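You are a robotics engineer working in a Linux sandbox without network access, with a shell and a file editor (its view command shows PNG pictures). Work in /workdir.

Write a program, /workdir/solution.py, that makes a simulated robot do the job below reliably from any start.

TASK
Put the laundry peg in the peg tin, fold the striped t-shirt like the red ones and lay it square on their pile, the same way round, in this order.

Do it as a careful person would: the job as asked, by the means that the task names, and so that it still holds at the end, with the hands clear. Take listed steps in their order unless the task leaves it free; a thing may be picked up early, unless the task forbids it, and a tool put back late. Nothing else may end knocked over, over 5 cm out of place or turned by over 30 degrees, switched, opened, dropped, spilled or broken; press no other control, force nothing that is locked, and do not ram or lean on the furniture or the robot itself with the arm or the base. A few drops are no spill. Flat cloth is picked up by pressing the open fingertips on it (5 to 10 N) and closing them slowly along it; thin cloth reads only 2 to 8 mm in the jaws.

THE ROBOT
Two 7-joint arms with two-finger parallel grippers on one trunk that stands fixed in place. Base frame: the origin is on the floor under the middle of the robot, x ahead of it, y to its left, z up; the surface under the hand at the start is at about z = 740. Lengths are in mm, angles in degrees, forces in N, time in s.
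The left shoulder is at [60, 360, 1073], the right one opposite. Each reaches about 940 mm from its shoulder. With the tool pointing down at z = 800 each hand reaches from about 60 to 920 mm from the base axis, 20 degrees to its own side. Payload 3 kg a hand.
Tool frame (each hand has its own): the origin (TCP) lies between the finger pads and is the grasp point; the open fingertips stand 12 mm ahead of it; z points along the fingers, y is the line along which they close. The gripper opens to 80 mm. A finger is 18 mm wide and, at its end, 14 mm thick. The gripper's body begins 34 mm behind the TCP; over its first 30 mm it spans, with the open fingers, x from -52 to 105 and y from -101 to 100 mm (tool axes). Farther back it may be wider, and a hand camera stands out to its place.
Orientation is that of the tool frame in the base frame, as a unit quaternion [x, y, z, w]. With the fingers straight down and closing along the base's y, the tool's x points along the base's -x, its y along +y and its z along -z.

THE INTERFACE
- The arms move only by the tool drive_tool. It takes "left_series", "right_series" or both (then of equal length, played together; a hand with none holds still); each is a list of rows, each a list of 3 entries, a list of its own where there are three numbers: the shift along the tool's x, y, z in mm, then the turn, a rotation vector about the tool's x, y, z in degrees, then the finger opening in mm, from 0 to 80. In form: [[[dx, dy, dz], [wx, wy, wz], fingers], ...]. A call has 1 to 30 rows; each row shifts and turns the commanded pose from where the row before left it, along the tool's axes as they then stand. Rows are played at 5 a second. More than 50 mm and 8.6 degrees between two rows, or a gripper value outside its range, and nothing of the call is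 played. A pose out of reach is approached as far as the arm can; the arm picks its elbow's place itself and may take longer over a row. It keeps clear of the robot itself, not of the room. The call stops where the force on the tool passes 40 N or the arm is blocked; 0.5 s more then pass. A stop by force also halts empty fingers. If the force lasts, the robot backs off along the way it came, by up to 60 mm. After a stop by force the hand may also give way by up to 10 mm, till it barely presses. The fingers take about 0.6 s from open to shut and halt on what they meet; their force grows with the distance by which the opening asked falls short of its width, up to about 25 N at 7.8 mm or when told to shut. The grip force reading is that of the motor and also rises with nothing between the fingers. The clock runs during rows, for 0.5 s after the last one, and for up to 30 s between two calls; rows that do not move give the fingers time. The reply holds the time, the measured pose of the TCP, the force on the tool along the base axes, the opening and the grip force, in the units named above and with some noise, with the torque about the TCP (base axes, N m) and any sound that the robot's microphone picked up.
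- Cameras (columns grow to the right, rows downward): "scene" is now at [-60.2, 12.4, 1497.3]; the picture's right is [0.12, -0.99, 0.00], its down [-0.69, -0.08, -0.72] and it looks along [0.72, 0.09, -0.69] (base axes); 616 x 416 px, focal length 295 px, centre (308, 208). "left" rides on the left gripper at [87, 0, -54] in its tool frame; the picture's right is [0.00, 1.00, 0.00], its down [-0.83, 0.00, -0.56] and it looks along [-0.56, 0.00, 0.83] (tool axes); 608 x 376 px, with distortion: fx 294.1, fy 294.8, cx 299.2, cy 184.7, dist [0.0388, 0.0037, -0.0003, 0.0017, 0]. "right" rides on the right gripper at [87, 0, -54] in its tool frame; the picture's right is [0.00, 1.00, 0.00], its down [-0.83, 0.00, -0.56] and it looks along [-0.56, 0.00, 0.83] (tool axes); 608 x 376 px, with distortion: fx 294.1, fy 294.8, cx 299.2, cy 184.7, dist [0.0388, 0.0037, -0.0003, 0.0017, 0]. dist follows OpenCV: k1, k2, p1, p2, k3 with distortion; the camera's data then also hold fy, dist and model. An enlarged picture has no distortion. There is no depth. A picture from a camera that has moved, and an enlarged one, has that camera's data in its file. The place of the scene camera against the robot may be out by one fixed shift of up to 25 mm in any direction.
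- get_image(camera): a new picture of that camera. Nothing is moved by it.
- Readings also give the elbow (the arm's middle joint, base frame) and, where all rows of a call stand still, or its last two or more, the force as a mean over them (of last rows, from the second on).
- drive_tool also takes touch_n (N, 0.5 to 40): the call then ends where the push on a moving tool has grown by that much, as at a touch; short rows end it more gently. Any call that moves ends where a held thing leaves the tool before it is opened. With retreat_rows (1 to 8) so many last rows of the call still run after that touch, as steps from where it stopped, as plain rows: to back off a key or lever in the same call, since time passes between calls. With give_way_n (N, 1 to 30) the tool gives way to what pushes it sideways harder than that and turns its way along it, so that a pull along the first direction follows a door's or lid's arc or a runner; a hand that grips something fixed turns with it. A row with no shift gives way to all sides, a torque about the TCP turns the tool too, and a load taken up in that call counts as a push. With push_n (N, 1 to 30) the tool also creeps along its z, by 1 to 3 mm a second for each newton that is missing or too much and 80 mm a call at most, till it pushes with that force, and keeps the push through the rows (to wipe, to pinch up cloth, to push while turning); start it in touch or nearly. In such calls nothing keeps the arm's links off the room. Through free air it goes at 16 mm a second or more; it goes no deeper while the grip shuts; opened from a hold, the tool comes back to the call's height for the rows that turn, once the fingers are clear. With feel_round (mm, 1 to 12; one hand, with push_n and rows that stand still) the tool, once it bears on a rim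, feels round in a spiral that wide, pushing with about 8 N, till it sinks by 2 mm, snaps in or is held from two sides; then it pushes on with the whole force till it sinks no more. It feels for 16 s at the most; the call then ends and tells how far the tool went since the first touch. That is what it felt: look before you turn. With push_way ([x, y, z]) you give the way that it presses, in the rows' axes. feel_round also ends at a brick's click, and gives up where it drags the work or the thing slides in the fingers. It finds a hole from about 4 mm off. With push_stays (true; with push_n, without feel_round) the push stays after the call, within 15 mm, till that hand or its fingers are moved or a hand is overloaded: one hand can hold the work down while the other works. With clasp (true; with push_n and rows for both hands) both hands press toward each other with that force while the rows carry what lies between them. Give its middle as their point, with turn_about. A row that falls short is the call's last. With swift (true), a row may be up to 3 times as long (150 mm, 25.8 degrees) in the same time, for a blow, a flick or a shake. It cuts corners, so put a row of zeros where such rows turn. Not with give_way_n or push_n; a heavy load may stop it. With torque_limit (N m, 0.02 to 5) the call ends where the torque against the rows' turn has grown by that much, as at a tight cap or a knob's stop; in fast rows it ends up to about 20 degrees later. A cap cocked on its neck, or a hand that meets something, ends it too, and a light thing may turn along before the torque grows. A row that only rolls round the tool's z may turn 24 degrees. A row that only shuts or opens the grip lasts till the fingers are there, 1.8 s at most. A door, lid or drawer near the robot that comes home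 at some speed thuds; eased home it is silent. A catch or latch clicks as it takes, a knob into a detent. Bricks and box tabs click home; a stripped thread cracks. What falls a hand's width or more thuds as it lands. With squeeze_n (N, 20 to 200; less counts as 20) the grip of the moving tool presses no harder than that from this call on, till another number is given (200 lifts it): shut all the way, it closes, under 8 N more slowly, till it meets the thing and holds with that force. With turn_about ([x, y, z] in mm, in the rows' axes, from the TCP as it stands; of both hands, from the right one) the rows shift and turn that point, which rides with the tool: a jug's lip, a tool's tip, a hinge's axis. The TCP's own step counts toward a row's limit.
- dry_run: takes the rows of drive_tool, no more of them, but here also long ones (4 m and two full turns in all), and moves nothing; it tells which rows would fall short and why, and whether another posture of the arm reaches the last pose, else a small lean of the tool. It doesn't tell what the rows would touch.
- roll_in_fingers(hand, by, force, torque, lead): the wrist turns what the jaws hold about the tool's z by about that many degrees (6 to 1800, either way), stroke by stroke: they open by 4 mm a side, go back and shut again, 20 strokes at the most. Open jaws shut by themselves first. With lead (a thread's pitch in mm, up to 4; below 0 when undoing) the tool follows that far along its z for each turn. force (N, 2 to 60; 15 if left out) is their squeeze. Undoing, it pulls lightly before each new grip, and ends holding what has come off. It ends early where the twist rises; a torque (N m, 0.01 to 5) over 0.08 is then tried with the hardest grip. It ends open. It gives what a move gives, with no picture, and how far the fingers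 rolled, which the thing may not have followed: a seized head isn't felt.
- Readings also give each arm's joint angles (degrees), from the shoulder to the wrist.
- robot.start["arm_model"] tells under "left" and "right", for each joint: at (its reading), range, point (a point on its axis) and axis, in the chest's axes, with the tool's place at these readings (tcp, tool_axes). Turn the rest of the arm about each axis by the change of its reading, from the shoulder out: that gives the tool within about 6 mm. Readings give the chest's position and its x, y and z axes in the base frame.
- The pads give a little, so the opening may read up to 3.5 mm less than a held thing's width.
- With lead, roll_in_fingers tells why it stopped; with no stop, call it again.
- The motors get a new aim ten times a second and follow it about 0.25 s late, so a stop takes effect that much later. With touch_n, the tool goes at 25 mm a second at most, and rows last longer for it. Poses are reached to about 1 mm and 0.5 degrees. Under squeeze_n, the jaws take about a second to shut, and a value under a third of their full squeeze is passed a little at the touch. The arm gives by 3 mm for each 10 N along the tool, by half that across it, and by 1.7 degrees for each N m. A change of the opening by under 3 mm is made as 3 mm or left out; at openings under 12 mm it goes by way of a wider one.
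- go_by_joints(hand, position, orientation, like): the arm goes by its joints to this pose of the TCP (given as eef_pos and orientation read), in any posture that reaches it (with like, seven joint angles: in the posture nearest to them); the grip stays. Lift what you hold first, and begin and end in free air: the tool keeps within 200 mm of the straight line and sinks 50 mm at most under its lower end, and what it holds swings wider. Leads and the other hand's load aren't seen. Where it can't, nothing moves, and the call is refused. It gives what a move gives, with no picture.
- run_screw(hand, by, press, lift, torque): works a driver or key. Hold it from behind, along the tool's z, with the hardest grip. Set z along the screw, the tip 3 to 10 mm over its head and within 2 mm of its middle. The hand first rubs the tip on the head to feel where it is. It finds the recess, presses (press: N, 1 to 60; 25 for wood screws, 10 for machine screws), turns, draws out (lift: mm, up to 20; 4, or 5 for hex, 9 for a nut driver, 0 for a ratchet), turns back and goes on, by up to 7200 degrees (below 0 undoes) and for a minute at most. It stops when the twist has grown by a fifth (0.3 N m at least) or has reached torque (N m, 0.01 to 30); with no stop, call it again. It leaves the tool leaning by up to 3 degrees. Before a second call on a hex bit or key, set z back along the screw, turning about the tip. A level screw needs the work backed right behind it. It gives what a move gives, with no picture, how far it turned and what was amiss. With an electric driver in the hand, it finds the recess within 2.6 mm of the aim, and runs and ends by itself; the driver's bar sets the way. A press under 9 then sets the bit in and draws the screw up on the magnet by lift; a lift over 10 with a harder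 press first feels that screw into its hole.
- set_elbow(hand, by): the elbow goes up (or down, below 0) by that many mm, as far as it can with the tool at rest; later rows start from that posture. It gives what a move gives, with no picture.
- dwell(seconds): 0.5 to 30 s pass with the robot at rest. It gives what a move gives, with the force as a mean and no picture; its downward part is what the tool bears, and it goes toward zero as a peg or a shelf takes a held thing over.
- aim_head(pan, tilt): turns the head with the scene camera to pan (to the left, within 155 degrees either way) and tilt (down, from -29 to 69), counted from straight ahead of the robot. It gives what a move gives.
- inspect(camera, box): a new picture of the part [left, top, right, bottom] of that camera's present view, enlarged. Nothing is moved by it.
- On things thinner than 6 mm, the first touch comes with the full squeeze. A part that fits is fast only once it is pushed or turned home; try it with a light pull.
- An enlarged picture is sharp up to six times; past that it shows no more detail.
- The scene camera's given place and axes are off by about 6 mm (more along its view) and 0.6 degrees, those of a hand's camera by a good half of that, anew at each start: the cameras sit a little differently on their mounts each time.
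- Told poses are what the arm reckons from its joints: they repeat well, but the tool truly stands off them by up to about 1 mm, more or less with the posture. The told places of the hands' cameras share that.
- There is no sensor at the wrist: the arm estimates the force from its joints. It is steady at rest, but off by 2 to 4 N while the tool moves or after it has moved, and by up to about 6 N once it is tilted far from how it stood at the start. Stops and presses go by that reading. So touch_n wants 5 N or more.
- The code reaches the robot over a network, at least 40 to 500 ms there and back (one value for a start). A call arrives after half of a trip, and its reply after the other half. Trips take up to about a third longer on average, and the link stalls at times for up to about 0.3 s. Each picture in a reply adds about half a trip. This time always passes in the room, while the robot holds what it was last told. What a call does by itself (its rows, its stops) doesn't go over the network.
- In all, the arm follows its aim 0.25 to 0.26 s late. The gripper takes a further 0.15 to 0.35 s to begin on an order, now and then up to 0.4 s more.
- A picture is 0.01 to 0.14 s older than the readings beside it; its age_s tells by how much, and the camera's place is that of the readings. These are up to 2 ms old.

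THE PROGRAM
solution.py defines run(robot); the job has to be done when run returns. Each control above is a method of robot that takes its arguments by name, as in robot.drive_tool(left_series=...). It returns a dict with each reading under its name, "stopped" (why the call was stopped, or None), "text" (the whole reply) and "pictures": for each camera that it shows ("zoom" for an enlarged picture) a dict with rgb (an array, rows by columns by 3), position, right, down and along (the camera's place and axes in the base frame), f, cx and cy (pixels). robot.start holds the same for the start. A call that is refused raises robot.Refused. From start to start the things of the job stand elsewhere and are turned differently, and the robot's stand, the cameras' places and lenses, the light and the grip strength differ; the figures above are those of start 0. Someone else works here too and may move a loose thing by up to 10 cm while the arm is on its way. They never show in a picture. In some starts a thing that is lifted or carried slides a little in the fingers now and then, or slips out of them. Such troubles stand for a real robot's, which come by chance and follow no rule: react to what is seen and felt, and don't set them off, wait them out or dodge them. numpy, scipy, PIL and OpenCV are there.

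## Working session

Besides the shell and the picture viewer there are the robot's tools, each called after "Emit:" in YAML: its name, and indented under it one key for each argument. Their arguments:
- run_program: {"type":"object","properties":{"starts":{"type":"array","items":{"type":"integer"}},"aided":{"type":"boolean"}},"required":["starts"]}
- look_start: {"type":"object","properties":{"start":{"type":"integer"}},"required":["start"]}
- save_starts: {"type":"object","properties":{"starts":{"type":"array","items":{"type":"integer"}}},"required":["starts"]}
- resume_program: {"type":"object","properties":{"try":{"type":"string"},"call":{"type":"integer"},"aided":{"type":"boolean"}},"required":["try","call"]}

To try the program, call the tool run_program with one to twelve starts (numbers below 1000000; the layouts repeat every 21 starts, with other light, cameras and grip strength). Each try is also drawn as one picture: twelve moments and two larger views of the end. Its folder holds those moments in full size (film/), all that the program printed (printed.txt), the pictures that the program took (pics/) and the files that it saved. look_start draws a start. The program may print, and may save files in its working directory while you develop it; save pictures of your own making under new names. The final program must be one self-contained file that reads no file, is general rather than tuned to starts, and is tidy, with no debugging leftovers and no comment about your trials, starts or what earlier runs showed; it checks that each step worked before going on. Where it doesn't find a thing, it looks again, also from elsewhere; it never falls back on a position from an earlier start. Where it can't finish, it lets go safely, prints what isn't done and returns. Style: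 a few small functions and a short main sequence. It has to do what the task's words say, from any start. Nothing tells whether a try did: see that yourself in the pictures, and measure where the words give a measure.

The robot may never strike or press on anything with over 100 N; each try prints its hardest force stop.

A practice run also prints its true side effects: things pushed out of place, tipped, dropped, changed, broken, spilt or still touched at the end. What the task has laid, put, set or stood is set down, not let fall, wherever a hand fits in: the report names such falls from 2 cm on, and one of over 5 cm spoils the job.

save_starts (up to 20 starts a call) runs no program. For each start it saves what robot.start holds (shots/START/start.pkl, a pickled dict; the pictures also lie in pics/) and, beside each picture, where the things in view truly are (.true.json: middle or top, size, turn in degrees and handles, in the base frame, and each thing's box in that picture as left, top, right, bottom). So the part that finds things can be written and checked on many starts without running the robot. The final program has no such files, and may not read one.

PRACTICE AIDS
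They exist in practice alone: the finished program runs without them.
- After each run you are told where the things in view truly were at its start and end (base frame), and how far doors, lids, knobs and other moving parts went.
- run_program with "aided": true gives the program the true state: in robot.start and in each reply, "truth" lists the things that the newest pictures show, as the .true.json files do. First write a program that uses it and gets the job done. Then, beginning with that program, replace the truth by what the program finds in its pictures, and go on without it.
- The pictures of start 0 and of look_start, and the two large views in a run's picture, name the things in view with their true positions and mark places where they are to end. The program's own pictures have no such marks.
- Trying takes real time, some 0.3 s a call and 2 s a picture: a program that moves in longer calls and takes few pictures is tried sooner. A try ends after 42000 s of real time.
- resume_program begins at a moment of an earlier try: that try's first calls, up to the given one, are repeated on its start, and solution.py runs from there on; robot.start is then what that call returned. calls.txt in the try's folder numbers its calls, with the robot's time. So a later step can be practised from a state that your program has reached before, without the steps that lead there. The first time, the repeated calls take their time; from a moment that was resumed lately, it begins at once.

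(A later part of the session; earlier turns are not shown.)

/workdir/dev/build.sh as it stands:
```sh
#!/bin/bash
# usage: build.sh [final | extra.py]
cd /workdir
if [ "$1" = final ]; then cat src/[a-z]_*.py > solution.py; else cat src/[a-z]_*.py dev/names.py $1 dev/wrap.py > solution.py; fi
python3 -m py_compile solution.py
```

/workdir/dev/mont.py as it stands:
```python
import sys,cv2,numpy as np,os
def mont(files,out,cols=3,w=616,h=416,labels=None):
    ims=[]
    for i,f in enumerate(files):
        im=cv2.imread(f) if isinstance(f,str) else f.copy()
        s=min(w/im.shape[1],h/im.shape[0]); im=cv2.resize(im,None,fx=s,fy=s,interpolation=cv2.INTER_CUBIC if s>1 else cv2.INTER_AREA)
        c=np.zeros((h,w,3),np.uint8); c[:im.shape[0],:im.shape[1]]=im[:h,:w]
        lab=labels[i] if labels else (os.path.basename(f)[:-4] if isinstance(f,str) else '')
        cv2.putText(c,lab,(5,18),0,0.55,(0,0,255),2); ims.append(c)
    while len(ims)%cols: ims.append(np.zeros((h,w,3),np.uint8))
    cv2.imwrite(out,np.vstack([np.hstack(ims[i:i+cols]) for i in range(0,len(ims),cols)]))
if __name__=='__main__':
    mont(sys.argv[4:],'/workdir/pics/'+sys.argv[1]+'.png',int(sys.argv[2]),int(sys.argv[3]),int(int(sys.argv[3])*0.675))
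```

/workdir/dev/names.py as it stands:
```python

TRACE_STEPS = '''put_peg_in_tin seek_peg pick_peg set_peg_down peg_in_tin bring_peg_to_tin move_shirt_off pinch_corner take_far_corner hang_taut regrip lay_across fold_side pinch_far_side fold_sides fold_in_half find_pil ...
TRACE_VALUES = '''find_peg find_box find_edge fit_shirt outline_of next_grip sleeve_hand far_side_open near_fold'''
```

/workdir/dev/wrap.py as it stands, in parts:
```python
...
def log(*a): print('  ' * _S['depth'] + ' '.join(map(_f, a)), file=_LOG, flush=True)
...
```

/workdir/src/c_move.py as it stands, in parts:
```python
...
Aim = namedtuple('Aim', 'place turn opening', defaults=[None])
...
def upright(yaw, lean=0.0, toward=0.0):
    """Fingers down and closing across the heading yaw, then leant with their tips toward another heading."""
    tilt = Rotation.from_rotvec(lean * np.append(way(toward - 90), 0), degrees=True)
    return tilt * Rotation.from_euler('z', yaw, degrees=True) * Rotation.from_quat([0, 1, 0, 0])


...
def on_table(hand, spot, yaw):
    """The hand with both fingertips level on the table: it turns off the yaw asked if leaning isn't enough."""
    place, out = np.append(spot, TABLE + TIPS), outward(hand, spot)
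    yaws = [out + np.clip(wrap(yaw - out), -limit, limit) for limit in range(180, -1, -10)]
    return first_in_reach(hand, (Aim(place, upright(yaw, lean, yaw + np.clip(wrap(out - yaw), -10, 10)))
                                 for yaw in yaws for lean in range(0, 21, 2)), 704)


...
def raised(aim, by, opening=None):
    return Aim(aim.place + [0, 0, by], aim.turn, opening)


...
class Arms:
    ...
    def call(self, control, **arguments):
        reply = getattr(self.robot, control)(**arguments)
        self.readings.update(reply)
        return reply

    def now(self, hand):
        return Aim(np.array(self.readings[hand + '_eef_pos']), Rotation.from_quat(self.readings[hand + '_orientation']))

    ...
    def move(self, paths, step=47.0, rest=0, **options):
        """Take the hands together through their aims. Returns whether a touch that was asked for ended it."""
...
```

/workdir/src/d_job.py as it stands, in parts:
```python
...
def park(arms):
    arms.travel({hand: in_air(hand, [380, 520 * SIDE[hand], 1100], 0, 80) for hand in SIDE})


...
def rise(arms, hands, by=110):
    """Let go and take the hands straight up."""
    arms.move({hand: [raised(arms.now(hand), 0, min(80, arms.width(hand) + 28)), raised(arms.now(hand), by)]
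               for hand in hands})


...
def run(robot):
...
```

View /workdir/pics/m1.png

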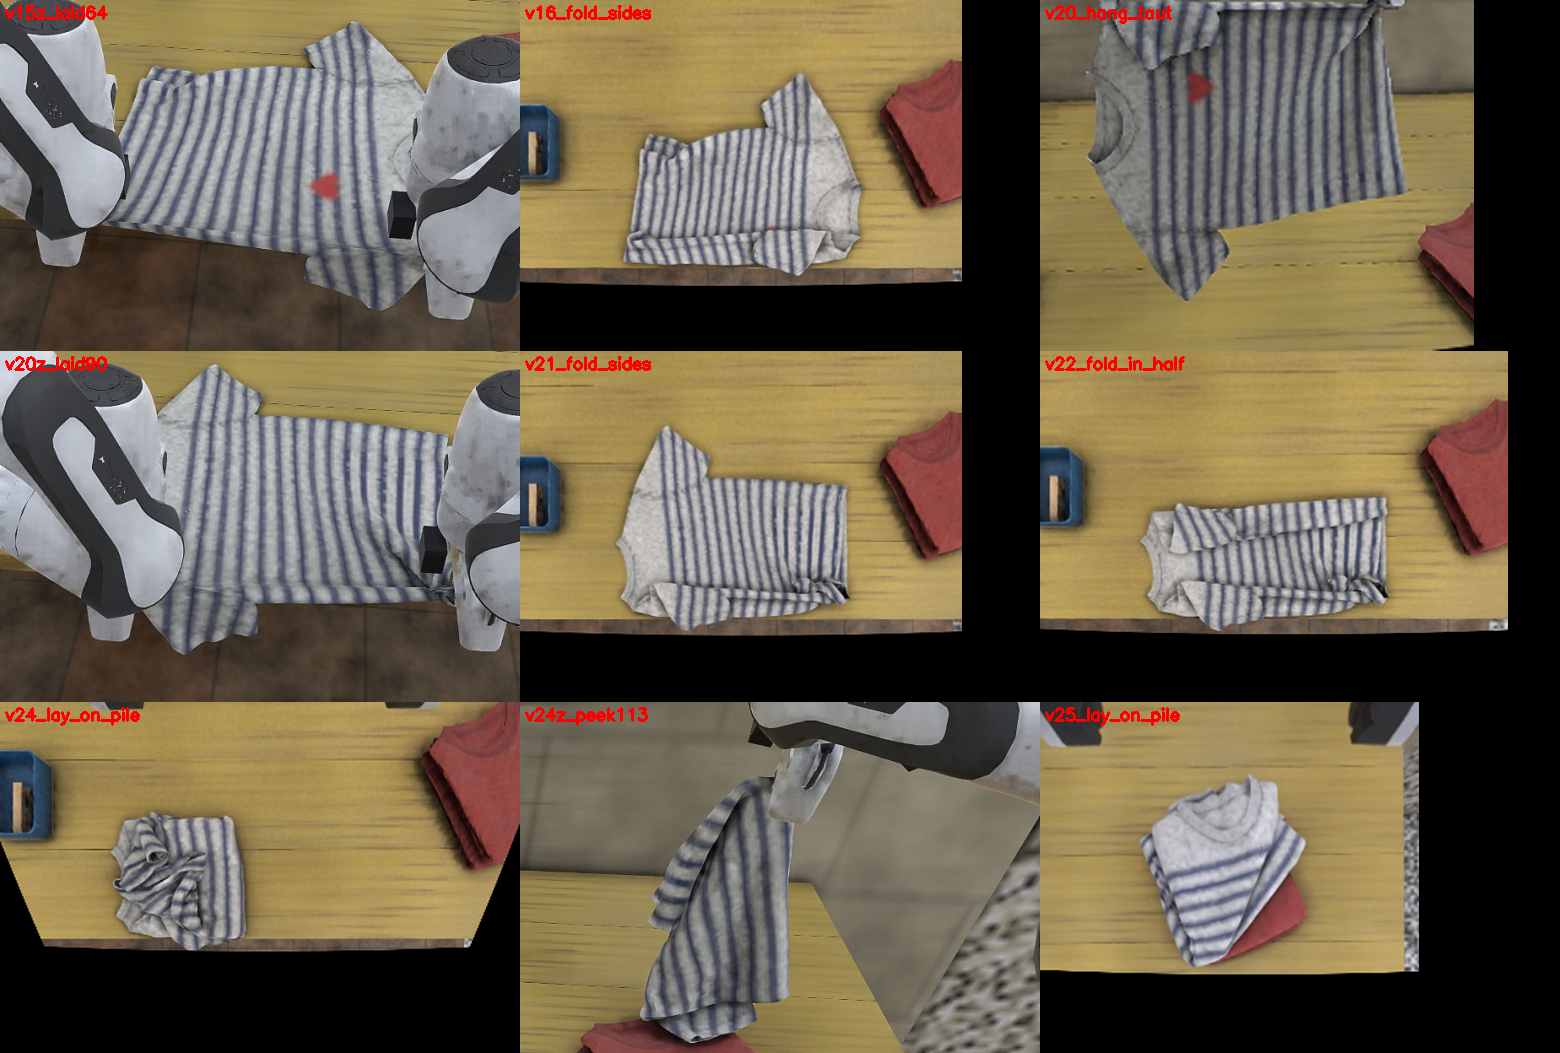

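```bash
cd /workdir && cat > dev/story.py <<'E'
import sys,re
for path in sys.argv[1:]:
    print('=====',path)
    t='0'; started=False
    for line in open(path+'/log.txt'):
        s=line.strip()
        m=re.match(r'#(\d+) t([\d.]+)',s)
        if m: t=f'#{m[1]}/{float(m[2]):.0f}'; w=' '.join(re.findall(r' (w[\d.]+ g\d+)',s)); last=s
        if s.startswith('view'): v=s.split()[1][:3]
        if s.startswith('> pinch_corner'): started=True
        if not started: continue
        s=re.sub(r'\.00','',s)
        if s.startswith('< hang_taut'): print(' ',t,v,s[12:],w)
        elif s.startswith('> regrip'): print(' ',t,'regrip keep',s.split(')')[-1])
        elif s.startswith('> take_far') or s.startswith('> lay_across') or s.startswith('> fold_in_half') or s.startswith('> lay_on_pile') or s.startswith('> pinch_far'): print(' ',t,s[2:].replace('. ',''))
        elif s.startswith('< far_side_open') or s.startswith('< near_fold') or s.startswith('< outline_of') or s.startswith('< pinch_corner'): print(' ',t,v,s[2:])
        elif s.startswith('!') and 'fold_sides' not in s: print(' ',t,'!!!!',s[3:90],w)
E
python3 dev/story.py runs/010_start{1,2,3,4,5,7}
```

```text
===== runs/010_start1
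  #41/58 v12 pinch_corner (right,[669.6, 50.9])
  #41/58 take_far_corner right
  #49/83 v14 Hang(span 411 mis 0.30 [[229, 271], [-159, 163]] depth 250 front True) w5.2 g4 w1.8 g30
  #51/86 take_far_corner right
  #59/109 !!!! hang_taut stopped in row 5 (left hand): the held thing left the tool; the commanded pos w0.0 g24 w1.8 g30
  #68/128 v16 pinch_corner (right,[661.8, 70.7])
  #68/128 take_far_corner right
  #76/151 v18 Hang(span 305 mis 0.62 [[86, 180], [51, 429]] depth 264 front False) w4.5 g6 w2.0 g30
  #78/154 take_far_corner right
  #86/178 v20 Hang(span 375 mis 0.30 [[150, 368], [-165, 152]] depth 306 front False) w2.5 g30 w2.0 g30
  #86/178 regrip keep  left [202.2, 301.7] [-3.6, 19.8]
  #95/201 v22 Hang(span 376 mis 0.25 [[149, 18], [90, 375]] depth 320 front False) w2.5 g30 w3.0 g30
  #95/201 lay_across right
  #100/214 v23 far_side_open False
  #104/221 v23 pinch_corner (right,[560.0, 135.5])
  #104/221 take_far_corner right
  #112/248 v25 Hang(span 499 mis 0.45 [[217, 307], [-166, -6]] depth 348 front False) w3.8 g6 w1.8 g30
  #114/252 take_far_corner right
===== runs/010_start2
  #41/57 v12 pinch_corner (right,[696.7, 48.4])
  #41/57 take_far_corner right
  #49/81 v14 Hang(span 430 mis 0.36 [[241, 310], [-141, 157]] depth 236 front False) w4.2 g5 w2.2 g28
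  #49/81 regrip keep  right [208.1, 236.6] [-8.1, 17.4]
  #58/102 v16 Hang(span 378 mis 0.73 [[123, 353], [-86, 113]] depth 292 front False) w2.0 g5 w2.2 g29
  #60/105 take_far_corner left
  #68/130 v18 Hang(span 530 mis 0.35 [[166, 30], [-230, 319]] depth 278 front False) w2.0 g3 w4.0 g8
  #68/130 regrip keep  left [214.3, 256.3] [0.5, 18.5]
  #77/147 v20 Hang(span 372 mis 15.83 [[204, 331], [-85, 213]] depth 124 front False) w0.6 g0 w2.2 g29
  #79/149 take_far_corner left
  #87/170 v22 Hang(span 560 mis 2.17 [[143, 0], [-55, 412]] depth 264 front False) w0.6 g0 w7.6 g25
  #89/172 take_far_corner left
  #97/190 v24 Hang(span 559 mis 2.46 [[166, 30], [-135, 374]] depth 446 front False) w0.6 g0 w2.2 g29
  #99/192 take_far_corner left
  #102/203 !!!! take_far_corner the striped t-shirt is not in view w80.0 g0
  #112/223 v26 pinch_corner (right,[655.1, -196.7])
  #112/223 take_far_corner right
  #120/247 !!!! hang_taut stopped in row 6 (left hand): the held thing left the tool; the commanded pos w0.0 g22 w2.0 g29
===== runs/010_start3
  #28/42 v09 pinch_corner (right,[660.5, 156.8])
  #28/42 take_far_corner right
  #36/62 v11 Hang(span 559 mis 2.94 [[102, 384], [-166, 14]] depth 376 front False) w2.9 g29 w0.6 g0
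  #38/64 take_far_corner right
  #41/74 !!!! take_far_corner the striped t-shirt is not in view w79.8 g0
  #51/92 v13 pinch_corner (left,[683.6, 370.2])
  #51/92 take_far_corner left
  #59/116 v15 Hang(span 423 mis 4.77 [[86, 180], [-230, 355]] depth 138 front True) w4.2 g29 w2.9 g0
  #61/120 take_far_corner right
  #62/123 !!!! take_far_corner it slipped out of the fingers w80.0 g0 w0.0 g23
===== runs/010_start4
  #41/57 v12 pinch_corner (right,[656.5, 144.8])
  #41/57 take_far_corner right
  #49/81 v14 Hang(span 381 mis 0.29 [[215, 245], [-135, 151]] depth 250 front True) w4.6 g31 w2.6 g20
  #49/81 regrip keep  left [356.2, 210.0] [7.1, 17.9]
  #58/102 v16 Hang(span 394 mis 0.46 [[123, 341], [-147, 133]] depth 250 front False) w4.6 g30 w5.0 g6
  #60/105 take_far_corner left
  #68/126 v18 Hang(span 446 mis 0.33 [[229, 298], [-116, 18]] depth 334 front True) w4.3 g31 w3.6 g31
  #68/126 regrip keep  right [264.0, 306.8] [-1.5, 19.9]
  #77/149 v20 Hang(span 365 mis 0.24 [[166, 400], [142, 30]] depth 390 front False) w4.3 g7 w3.6 g31
  #77/149 lay_across left
  #82/161 v21 far_side_open False
  #86/168 v21 pinch_corner (right,[543.9, 207.8])
  #86/168 take_far_corner right
  #94/193 v23 Hang(span 526 mis 0.24 [[166, 18], [-111, 380]] depth 236 front False) w4.3 g5 w2.0 g31
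  #96/196 take_far_corner right
  #104/220 v25 Hang(span 443 mis 0.35 [[106, -6], [-150, 307]] depth 292 front True) w4.0 g9 w2.0 g31
  #104/220 regrip keep  left [275.3, 263.0] [5.9, 17.6]
  #113/241 v27 Hang(span 370 mis 0.35 [[105, 74], [57, 417]] depth 334 front False) w4.0 g9 w2.3 g31
  #113/241 regrip keep  left [354.8, 215.2] [19.0, 8.4]
  #122/263 v29 Hang(span 483 mis 0.31 [[112, 67], [-156, 386]] depth 208 front False) w4.0 g9 w2.0 g31
  #122/263 regrip keep  left [226.9, 206.7] [6.0, 16.7]
===== runs/010_start5
  #41/60 v12 pinch_corner (right,[753.9, 29.7])
  #41/60 take_far_corner right
  #49/81 v14 Hang(span 443 mis 0.40 [[230, 350], [-147, 157]] depth 250 front False) w2.2 g38 w2.5 g27
  #49/81 regrip keep  left [239.8, 256.3] [-6.4, 18.0]
  #58/102 v16 Hang(span 381 mis 0.19 [[227, 357], [155, 12]] depth 404 front True) w2.2 g38 w3.1 g38
  #58/102 lay_across left
  #63/114 v17 far_side_open True
  #63/114 v17 near_fold ([47.2, 125.3],3.76)
  #63/114 pinch_far_side Lie([618.0, -311.4],78.6)
  #67/121 !!!! hang_taut it slipped out of the fingers w0.0 g30 w0.0 g29
  #74/138 v18 pinch_corner (right,[603.5, 85.0])
  #74/138 take_far_corner right
  #82/165 v20 Hang(span 528 mis 0.15 [[254, 338], [-245, 335]] depth 320 front False) w3.1 g5 w1.7 g18
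  #82/165 regrip keep  right [113.7, 311.9] [-14.8, 13.3]
  #91/184 v22 Hang(span 552 mis 0.28 [[143, 6], [-236, 329]] depth 278 front False) w3.1 g38 w1.7 g18
  #91/184 regrip keep  left [240.2, 266.3] [2.1, 18.0]
  #100/203 v24 Hang(span 392 mis 0.38 [[87, 6], [135, 365]] depth 362 front True) w3.1 g38 w1.4 g38
  #100/203 lay_across right
  #105/214 v25 far_side_open False
  #109/225 v25 pinch_corner (right,[591.0, 49.2])
  #109/225 take_far_corner right
  #117/251 v27 Hang(span 420 mis 0.49 [[102, 357], [-86, 55]] depth 236 front False) w3.9 g5 w4.5 g36
  #119/253 take_far_corner left
===== runs/010_start7
  #41/56 !!!! pinch_corner it slipped out of the fingers w0.0 g25
  #48/70 v13 pinch_corner (right,[662.5, 93.6])
  #48/70 take_far_corner right
  #56/95 v15 Hang(span 364 mis 0.33 [[168, 374], [-110, 163]] depth 278 front False) w4.9 g10 w1.7 g36
  #56/95 regrip keep  left [248.0, 268.7] [-2.8, 18.8]
  #65/114 v17 Hang(span 405 mis 0.32 [[84, 375], [155, 30]] depth 334 front True) w4.9 g9 w2.6 g36
  #65/114 lay_across left
  #70/125 v18 far_side_open False
  #74/132 v18 pinch_corner (right,[550.5, 198.7])
  #74/132 take_far_corner right
  #82/156 v20 Hang(span 524 mis 0.22 [[166, 37], [-206, 319]] depth 250 front False) w4.1 g4 w2.9 g36
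  #82/156 regrip keep  left [223.1, 238.9] [0.9, 17.8]
  #91/173 v22 Hang(span 392 mis 0.26 [[118, 18], [143, 409]] depth 418 front True) w4.1 g4 w1.2 g36
  #91/173 lay_across right
  #96/185 v23 far_side_open False
  #100/192 v23 pinch_corner (right,[535.6, 169.2])
  #100/192 take_far_corner right
  #108/215 v25 Hang(span 473 mis 0.40 [[111, 359], [-130, 33]] depth 236 front False) w4.6 g8 w2.3 g35
  #108/215 regrip keep  right [183.0, 199.3] [-7.5, 16.2]
  #117/232 v27 Hang(span 367 mis 0.67 [[86, 180], [-125, 415]] depth 278 front False) w3.2 g36 w2.3 g36
  #119/234 take_far_corner right
  #127/257 v29 Hang(span 462 mis 0.36 [[90, 363], [-123, 30]] depth 222 front False) w6.1 g9 w2.3 g36
  #127/257 regrip keep  right [154.7, 190.4] [-9.0, 15.8]
```

```bash
cd /workdir && python3 dev/story.py runs/010_start{0,8,9,10,13,15}
```

```text
===== runs/010_start0
  #28/42 v09 pinch_corner (left,[744.6, 190.6])
  #28/42 take_far_corner left
  #36/65 !!!! hang_taut stopped in row 6 (right hand): the held thing left the tool; the commanded po w2.5 g20 w0.0 g20
  #45/85 v11 pinch_corner (right,[632.9, 72.9])
  #45/85 take_far_corner right
  #53/109 v13 Hang(span 497 mis 0.28 [[148, 0], [-162, 295]] depth 250 front True) w2.0 g25 w4.0 g25
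  #53/109 regrip keep  left [278.5, 244.1] [3.5, 17.0]
  #62/129 v15 Hang(span 388 mis 0.21 [[166, 0], [136, 394]] depth 376 front False) w2.0 g25 w2.2 g25
  #62/129 lay_across right
  #67/141 v16 far_side_open False
  #71/151 v16 pinch_corner (right,[545.5, 219.5])
  #71/151 take_far_corner right
  #79/178 v18 Hang(span 545 mis 0.26 [[236, 344], [-148, 30]] depth 278 front False) w4.1 g5 w2.9 g25
  #79/178 regrip keep  right [325.4, 252.2] [-1.7, 18.1]
  #88/198 v20 Hang(span 362 mis 0.17 [[162, 350], [154, 18]] depth 404 front True) w2.3 g25 w2.9 g25
  #88/198 lay_across left
  #93/210 v21 far_side_open True
  #93/210 v21 near_fold ([74.5, 102.7],14.19)
  #93/210 pinch_far_side Lie([608.8, -166.7],88.6)
  #97/220 fold_in_half 88.64
  #98/222 v22 outline_of ([622.2, 38.4],421.80,201.01,92.05)
  #105/239 lay_on_pile 92.05
  #108/245 v24 outline_of ([618.6, 148.5],204,194,90)
  #117/270 v25 outline_of ([764.2, -345.4],237.36,223.13,19.06)
===== runs/010_start8
  #41/52 v12 pinch_corner (right,[695.8, -72.8])
  #41/52 take_far_corner right
  #49/71 v14 Hang(span 443 mis 0.34 [[241, 304], [-153, 145]] depth 236 front True) w3.4 g31 w2.5 g31
  #49/71 regrip keep  left [370.6, 206.7] [4.6, 18.7]
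  #58/91 v16 Hang(span 427 mis 0.73 [[215, 357], [-86, 151]] depth 180 front False) w3.4 g31 w4.9 g8
  #60/93 take_far_corner left
  #68/113 v18 Hang(span 503 mis 0.80 [[230, 344], [-153, 138]] depth 208 front False) w3.1 g30 w4.0 g31
  #70/115 take_far_corner left
  #78/140 v20 Hang(span 557 mis 0.26 [[217, 298], [-166, 18]] depth 278 front True) w2.9 g31 w4.2 g5
  #78/140 regrip keep  right [315.4, 244.5] [-0.6, 17.0]
  #87/162 !!!! hang_taut it slipped out of the fingers w0.0 g24 w4.2 g5
  #96/180 !!!! pinch_corner it slipped out of the fingers w0.0 g24
===== runs/010_start9
  #41/63 v12 pinch_corner (right,[651.5, 16.9])
  #41/63 take_far_corner right
  #49/86 !!!! hang_taut stopped in row 6 (left hand): the held thing left the tool; the commanded pos w0.0 g24 w2.2 g30
  #58/105 v14 pinch_corner (right,[671.7, 67.0])
  #58/105 take_far_corner right
  #65/127 !!!! hang_taut stopped in row 12 (left hand): the held thing left the tool; the commanded po w0.0 g24 w4.1 g27
===== runs/010_start10
  #28/36 v09 pinch_corner (right,[681.1, 74.3])
  #28/36 take_far_corner right
  #36/57 v11 Hang(span 371 mis 0.26 [[160, -6], [-146, 208]] depth 320 front True) w2.3 g44 w2.0 g44
  #36/57 regrip keep  left [207.0, 316.0] [0.1, 20.1]
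  #45/79 v13 Hang(span 395 mis 0.20 [[166, -6], [136, 376]] depth 376 front False) w2.3 g44 w3.1 g44
  #45/79 lay_across right
  #50/91 v14 far_side_open False
  #54/97 v14 pinch_corner (right,[555.7, 152.2])
  #54/97 take_far_corner right
  #62/121 v16 Hang(span 478 mis 0.27 [[248, 350], [-66, 30]] depth 320 front False) w3.5 g19 w2.7 g44
  #62/121 regrip keep  right [294.7, 293.0] [-4.0, 18.4]
  #71/142 v18 Hang(span 375 mis 0.30 [[125, 379], [62, 37]] depth 334 front True) w2.3 g44 w2.7 g44
  #71/142 lay_across left
  #76/153 v19 far_side_open False
  #80/159 v19 pinch_corner (right,[569.5, 199.8])
  #80/159 take_far_corner right
  #88/182 v21 Hang(span 491 mis 0.39 [[166, 6], [-66, 395]] depth 236 front False) w4.3 g7 w2.3 g44
  #88/182 regrip keep  left [174.8, 248.5] [-5.3, 17.7]
  #97/200 v23 Hang(span 316 mis 0.23 [[166, 12], [-148, 6]] depth 418 front False) w4.3 g6 w2.7 g44
  #97/200 regrip keep  right [-10.6, 355.3] [-11.8, 16.0]
  #106/223 v25 Hang(span 525 mis 0.29 [[174, 343], [-148, 12]] depth 264 front False) w3.9 g9 w2.7 g44
  #106/223 regrip keep  right [249.0, 233.3] [-4.4, 17.2]
  #115/240 v27 Hang(span 370 mis 0.18 [[154, 376], [142, 25]] depth 404 front True) w2.3 g44 w2.7 g44
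  #115/240 lay_across left
  #120/252 v28 far_side_open False
  #124/260 v28 pinch_corner (right,[578.9, 209.2])
  #124/260 take_far_corner right
===== runs/010_start13
  #52/71 !!!! pinch_corner it slipped out of the fingers w0.0 g28
  #59/86 v16 pinch_corner (left,[715.7, 138.0])
  #59/86 take_far_corner left
  #67/110 v18 Hang(span 352 mis 0.36 [[147, 119], [-135, 324]] depth 264 front False) w1.9 g36 w1.9 g35
  #67/110 regrip keep  right [174.0, 262.1] [3.1, 19.4]
  #76/129 v20 Hang(span 338 mis 0.28 [[63, 417], [159, 137]] depth 278 front False) w3.1 g36 w1.9 g36
  #76/129 regrip keep  right [-36.4, 205.0] [-21.9, 4.8]
  #85/150 v22 Hang(span 445 mis 0.31 [[142, 364], [-147, 114]] depth 236 front False) w3.7 g11 w1.7 g35
  #85/150 regrip keep  left [266.4, 235.6] [-1.7, 16.9]
  #94/168 v24 Hang(span 376 mis 0.15 [[195, 348], [160, 0]] depth 376 front False) w3.7 g12 w2.6 g36
  #94/168 lay_across left
  #99/180 v25 far_side_open False
  #103/188 v25 pinch_corner (right,[562.2, 229.5])
  #103/188 take_far_corner right
  #111/209 v27 Hang(span 486 mis 0.25 [[166, 24], [-84, 374]] depth 236 front False) w2.0 g36 w2.9 g24
  #111/209 regrip keep  left [190.1, 235.1] [-3.7, 17.3]
  #120/226 v29 Hang(span 313 mis 0.24 [[166, 6], [-130, 20]] depth 404 front True) w2.0 g36 w2.2 g36
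  #120/226 regrip keep  right [14.8, 345.2] [-11.2, 16.0]
  #129/251 v31 Hang(span 544 mis 0.26 [[229, 316], [-160, 8]] depth 278 front True) w2.6 g36 w2.2 g35
  #129/251 regrip keep  right [304.9, 264.9] [-1.4, 18.2]
===== runs/010_start15
  #41/63 v12 pinch_corner (right,[660.5, 7.3])
  #41/63 take_far_corner right
  #42/66 !!!! take_far_corner stopped in row 10 (right hand): the held thing left the tool; the comma w80.0 g0 w0.0 g26
  #49/82 v13 pinch_corner (right,[616.9, 116.7])
  #49/82 take_far_corner right
  #57/106 v15 Hang(span 500 mis 0.35 [[166, 37], [-89, 385]] depth 222 front False) w2.0 g33 w2.4 g33
  #57/106 regrip keep  left [186.7, 233.7] [-3.5, 16.8]
  #66/128 v17 Hang(span 329 mis 0.26 [[171, 342], [-168, 362]] depth 418 front True) w2.0 g33 w2.6 g4
  #66/128 regrip keep  right [2.3, 347.0] [-14.3, 13.6]
  #75/153 v19 Hang(span 547 mis 0.26 [[183, 348], [-166, -6]] depth 264 front True) w4.0 g6 w2.4 g3
  #75/153 regrip keep  right [253.6, 242.5] [-4.1, 17.8]
  #84/175 v21 Hang(span 398 mis 0.23 [[150, 362], [166, -6]] depth 376 front False) w2.9 g3 w2.4 g3
  #84/175 lay_across left
  #89/187 v22 far_side_open True
  #89/187 v22 near_fold ([74.2, 83.1],17.67)
  #89/187 pinch_far_side Lie([619.4, -166.4],91.1)
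  #93/195 !!!! hang_taut it slipped out of the fingers w0.3 g0 w2.3 g33
```

```bash
cd /workdir && python3 - <<'E'
import glob,subprocess,re
files=[]
for s in (1,4,5,7,10,13,15):
    for f in sorted(glob.glob(f'runs/010_start{s}/v*z_laid*.png')):
        n=int(re.search(r'v(\d+)z',f)[1])
        files+= [glob.glob(f'runs/010_start{s}/v{n:02d}_*.png')[0], f]+glob.glob(f'runs/010_start{s}/v{n+1:02d}_*.png')
print(len(files)); print(files)
subprocess.run(['python3','dev/mont.py','m1','6','330']+files[:18])
subprocess.run(['python3','dev/mont.py','m2','6','330']+files[18:])
E
```

```text
33
['runs/010_start1/v22_hang_taut.png', 'runs/010_start1/v22z_laid97.png', 'runs/010_start1/v23_fold_sides.png', 'runs/010_start4/v20_hang_taut.png', 'runs/010_start4/v20z_laid79.png', 'runs/010_start4/v21_fold_sides.png', 'runs/010_start5/v16_hang_taut.png', 'runs/010_start5/v16z_laid60.png', 'runs/010_start5/v17_fold_sides.png', 'runs/010_start5/v24_hang_taut.png', 'runs/010_start5/v24z_laid102.png', 'runs/010_start5/v25_fold_sides.png', 'runs/010_start7/v17_hang_taut.png', 'runs/010_start7/v17z_laid67.png', 'runs/010_start7/v18_fold_sides.png', 'runs/010_start7/v22_hang_taut.png', 'runs/010_start7/v22z_laid93.png', 'runs/010_start7/v23_fold_sides.png', 'runs/010_start10/v13_hang_taut.png', 'runs/010_start10/v13z_laid47.png', 'runs/010_start10/v14_fold_sides.png', 'runs/010_start10/v18_hang_taut.png', 'runs/010_start10/v18z_laid73.png', 'runs/010_start10/v19_fold_sides.png', 'runs/010_start10/v27_hang_taut.png', 'runs/010_start10/v27z_laid117.png', 'runs/010_start10/v28_fold_sides.png', 'runs/010_start13/v24_hang_taut.png', 'runs/010_start13/v24z_laid96.png', 'runs/010_start13/v25_fold_sides.png', 'runs/010_start15/v21_hang_taut.png', 'runs/010_start15/v21z_laid86.png', 'runs/010_start15/v22_fold_sides.png']
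```

View /workdir/pics/m1.png

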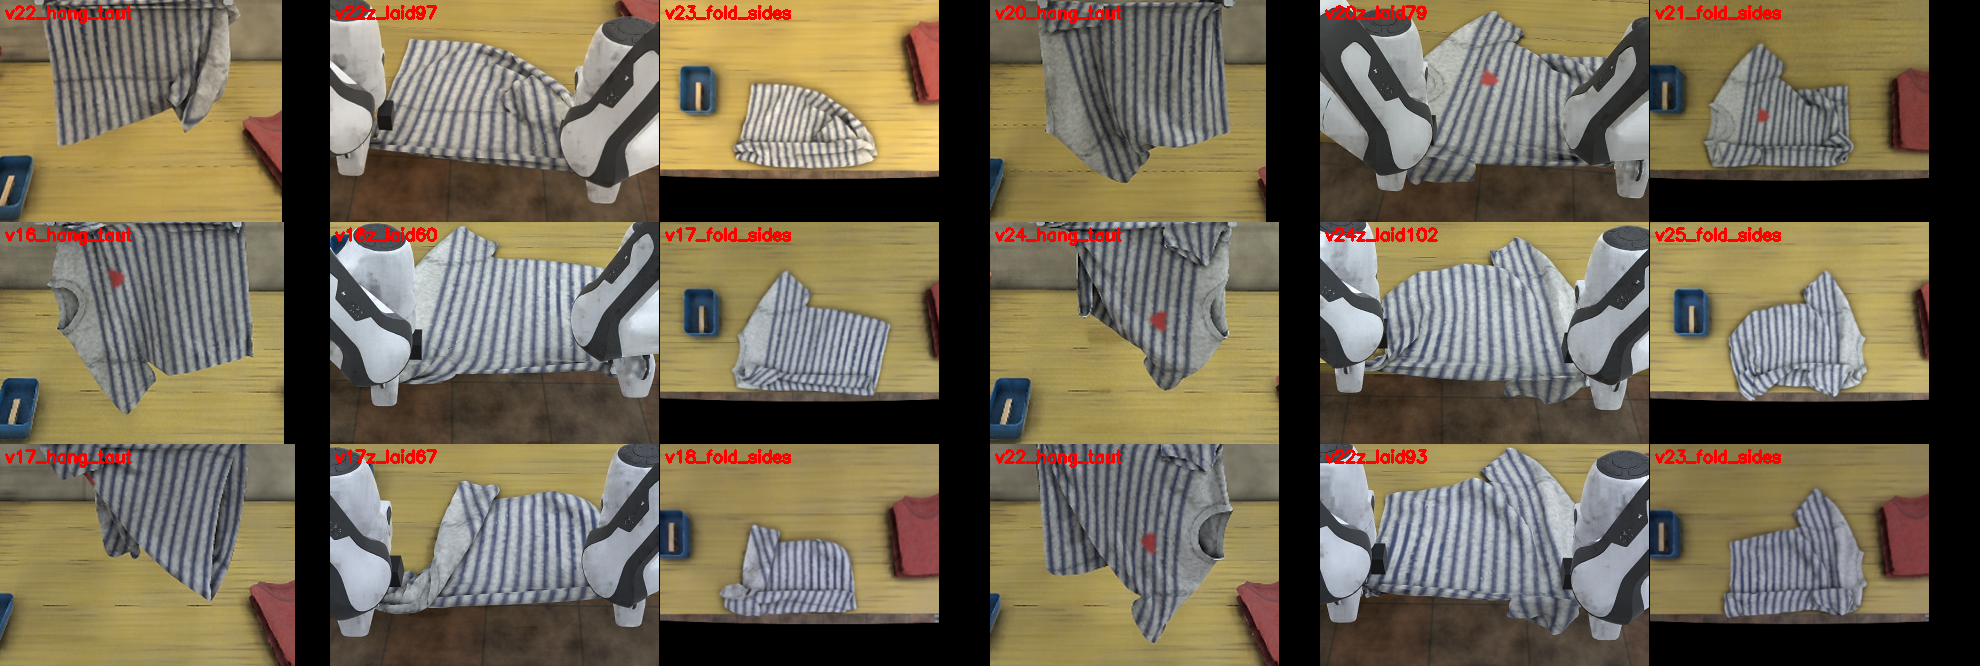

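View /workdir/pics/m2.png

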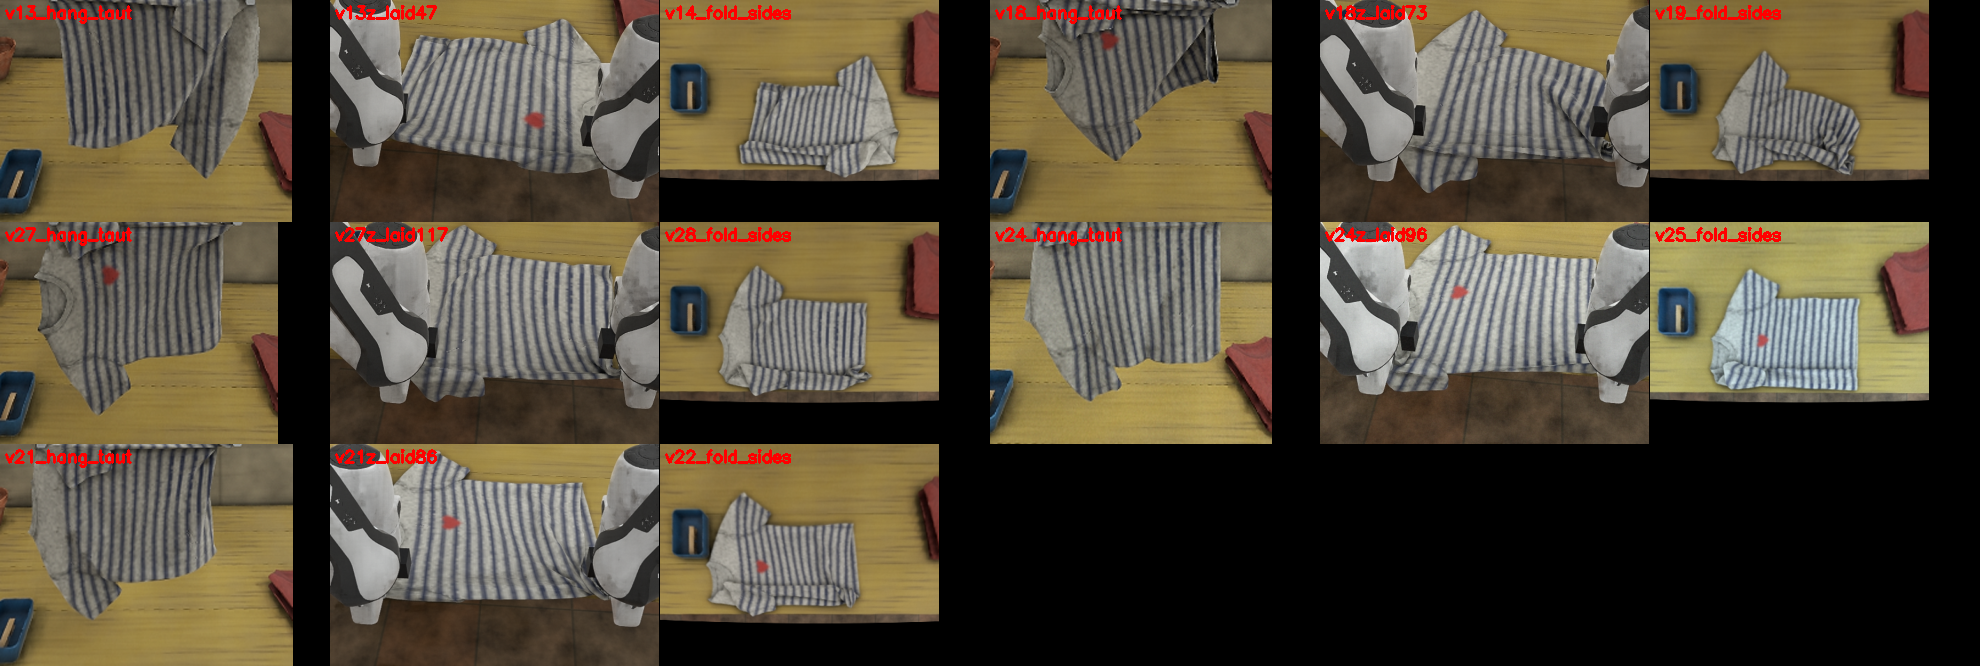

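```bash
cd /workdir && cp -r src src_D && cat > dev/e4.py <<'E'

import os
_N = int(os.getcwd().split('start')[-1].split('_')[0]) if 'start' in os.getcwd() else 0
def reds(arms):
    t = arms.call('get_image', camera='scene')['truth']
    return [(x.get('middle') or x.get('centre'), x.get('turn') or x.get('yaw') or x.get('yaw_deg')) for x in t if 'red' in x['name']], t
def err(arms, aims):
    return ' '.join(f"{h[0]}:{np.linalg.norm(arms.now(h).place - a.place):.0f}mm/{np.degrees((arms.now(h).turn.inv() * a.turn).magnitude()):.0f}d" for h, a in aims.items())
def pile_test(arms):
    park(arms)
    r, t = reds(arms); print([x for x in t if 'red' in x['name']])
    c = np.array(r[0][0][:2], float)
    if _N == 0:
        a = on_table('right', c, 0); arms.move({'right': [raised(a, 150, 80), raised(a, 55)]})
        arms.move({'right': [arms.now('right')] * 8}, push_n=10); n = arms.now('right'); print('z', n.place, arms.readings['right_contact_force'])
        arms.move({'right': Aim(n.place + [-70, 0, 0], n.turn)}, step=15, push_n=10); print(arms.now('right').place, arms.readings['right_contact_force'])
        rise(arms, ['right']); park(arms); print(reds(arms)[0])
    else:
        a = on_table('right', c + [0, -150], 90); arms.move({'right': [raised(a, 150, 80), raised(a, 8)]})
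        n = arms.now('right')
        arms.move({'right': Aim(n.place + [0, 90, 0], n.turn)}, step=10, touch_n=15); print(arms.now('right').place - n.place, arms.readings['right_contact_force'])
        rise(arms, ['right']); park(arms); print(reds(arms)[0])
def hands_test(arms):
    L = [(0, -20, 0), (0, -8, 0), (30, -20, 30), (-30, -20, -30), (0, -20, 0)][_N % 5]
    y0 = 220 if _N < 7 else 150
    for R in [(90, 30, 90), (60, 30, 60), (45, 30, 45), (180, 20, 90), (225, 20, 45), (180, 0, 0), (135, 25, 135), (90, 15, 90)]:
        aims = {'left': Aim(np.array([700., y0, 860]), upright(*L), 30), 'right': Aim(np.array([545., y0, 860]), upright(*R), 30)}
        try:
            off = Aim(aims['right'].place + [-20, -200, 30], aims['right'].turn, 30)
            arms.move({'left': aims['left'], 'right': off}); e0 = err(arms, {'left': aims['left'], 'right': off})
            arms.move(aims, step=30, rest=1)
            print(L, R, y0, e0, '|', err(arms, aims))
            arms.move({'right': Aim(off.place, arms.now('right').turn)})
        except Trouble as t: print(L, R, 'trouble', str(t)[:90], err(arms, aims))
def dev_run(robot):
    arms = Arms(robot)
    (pile_test if _N < 2 else hands_test)(arms)
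E
dev/build.sh dev/e4.py
```

```text
(no output)
```

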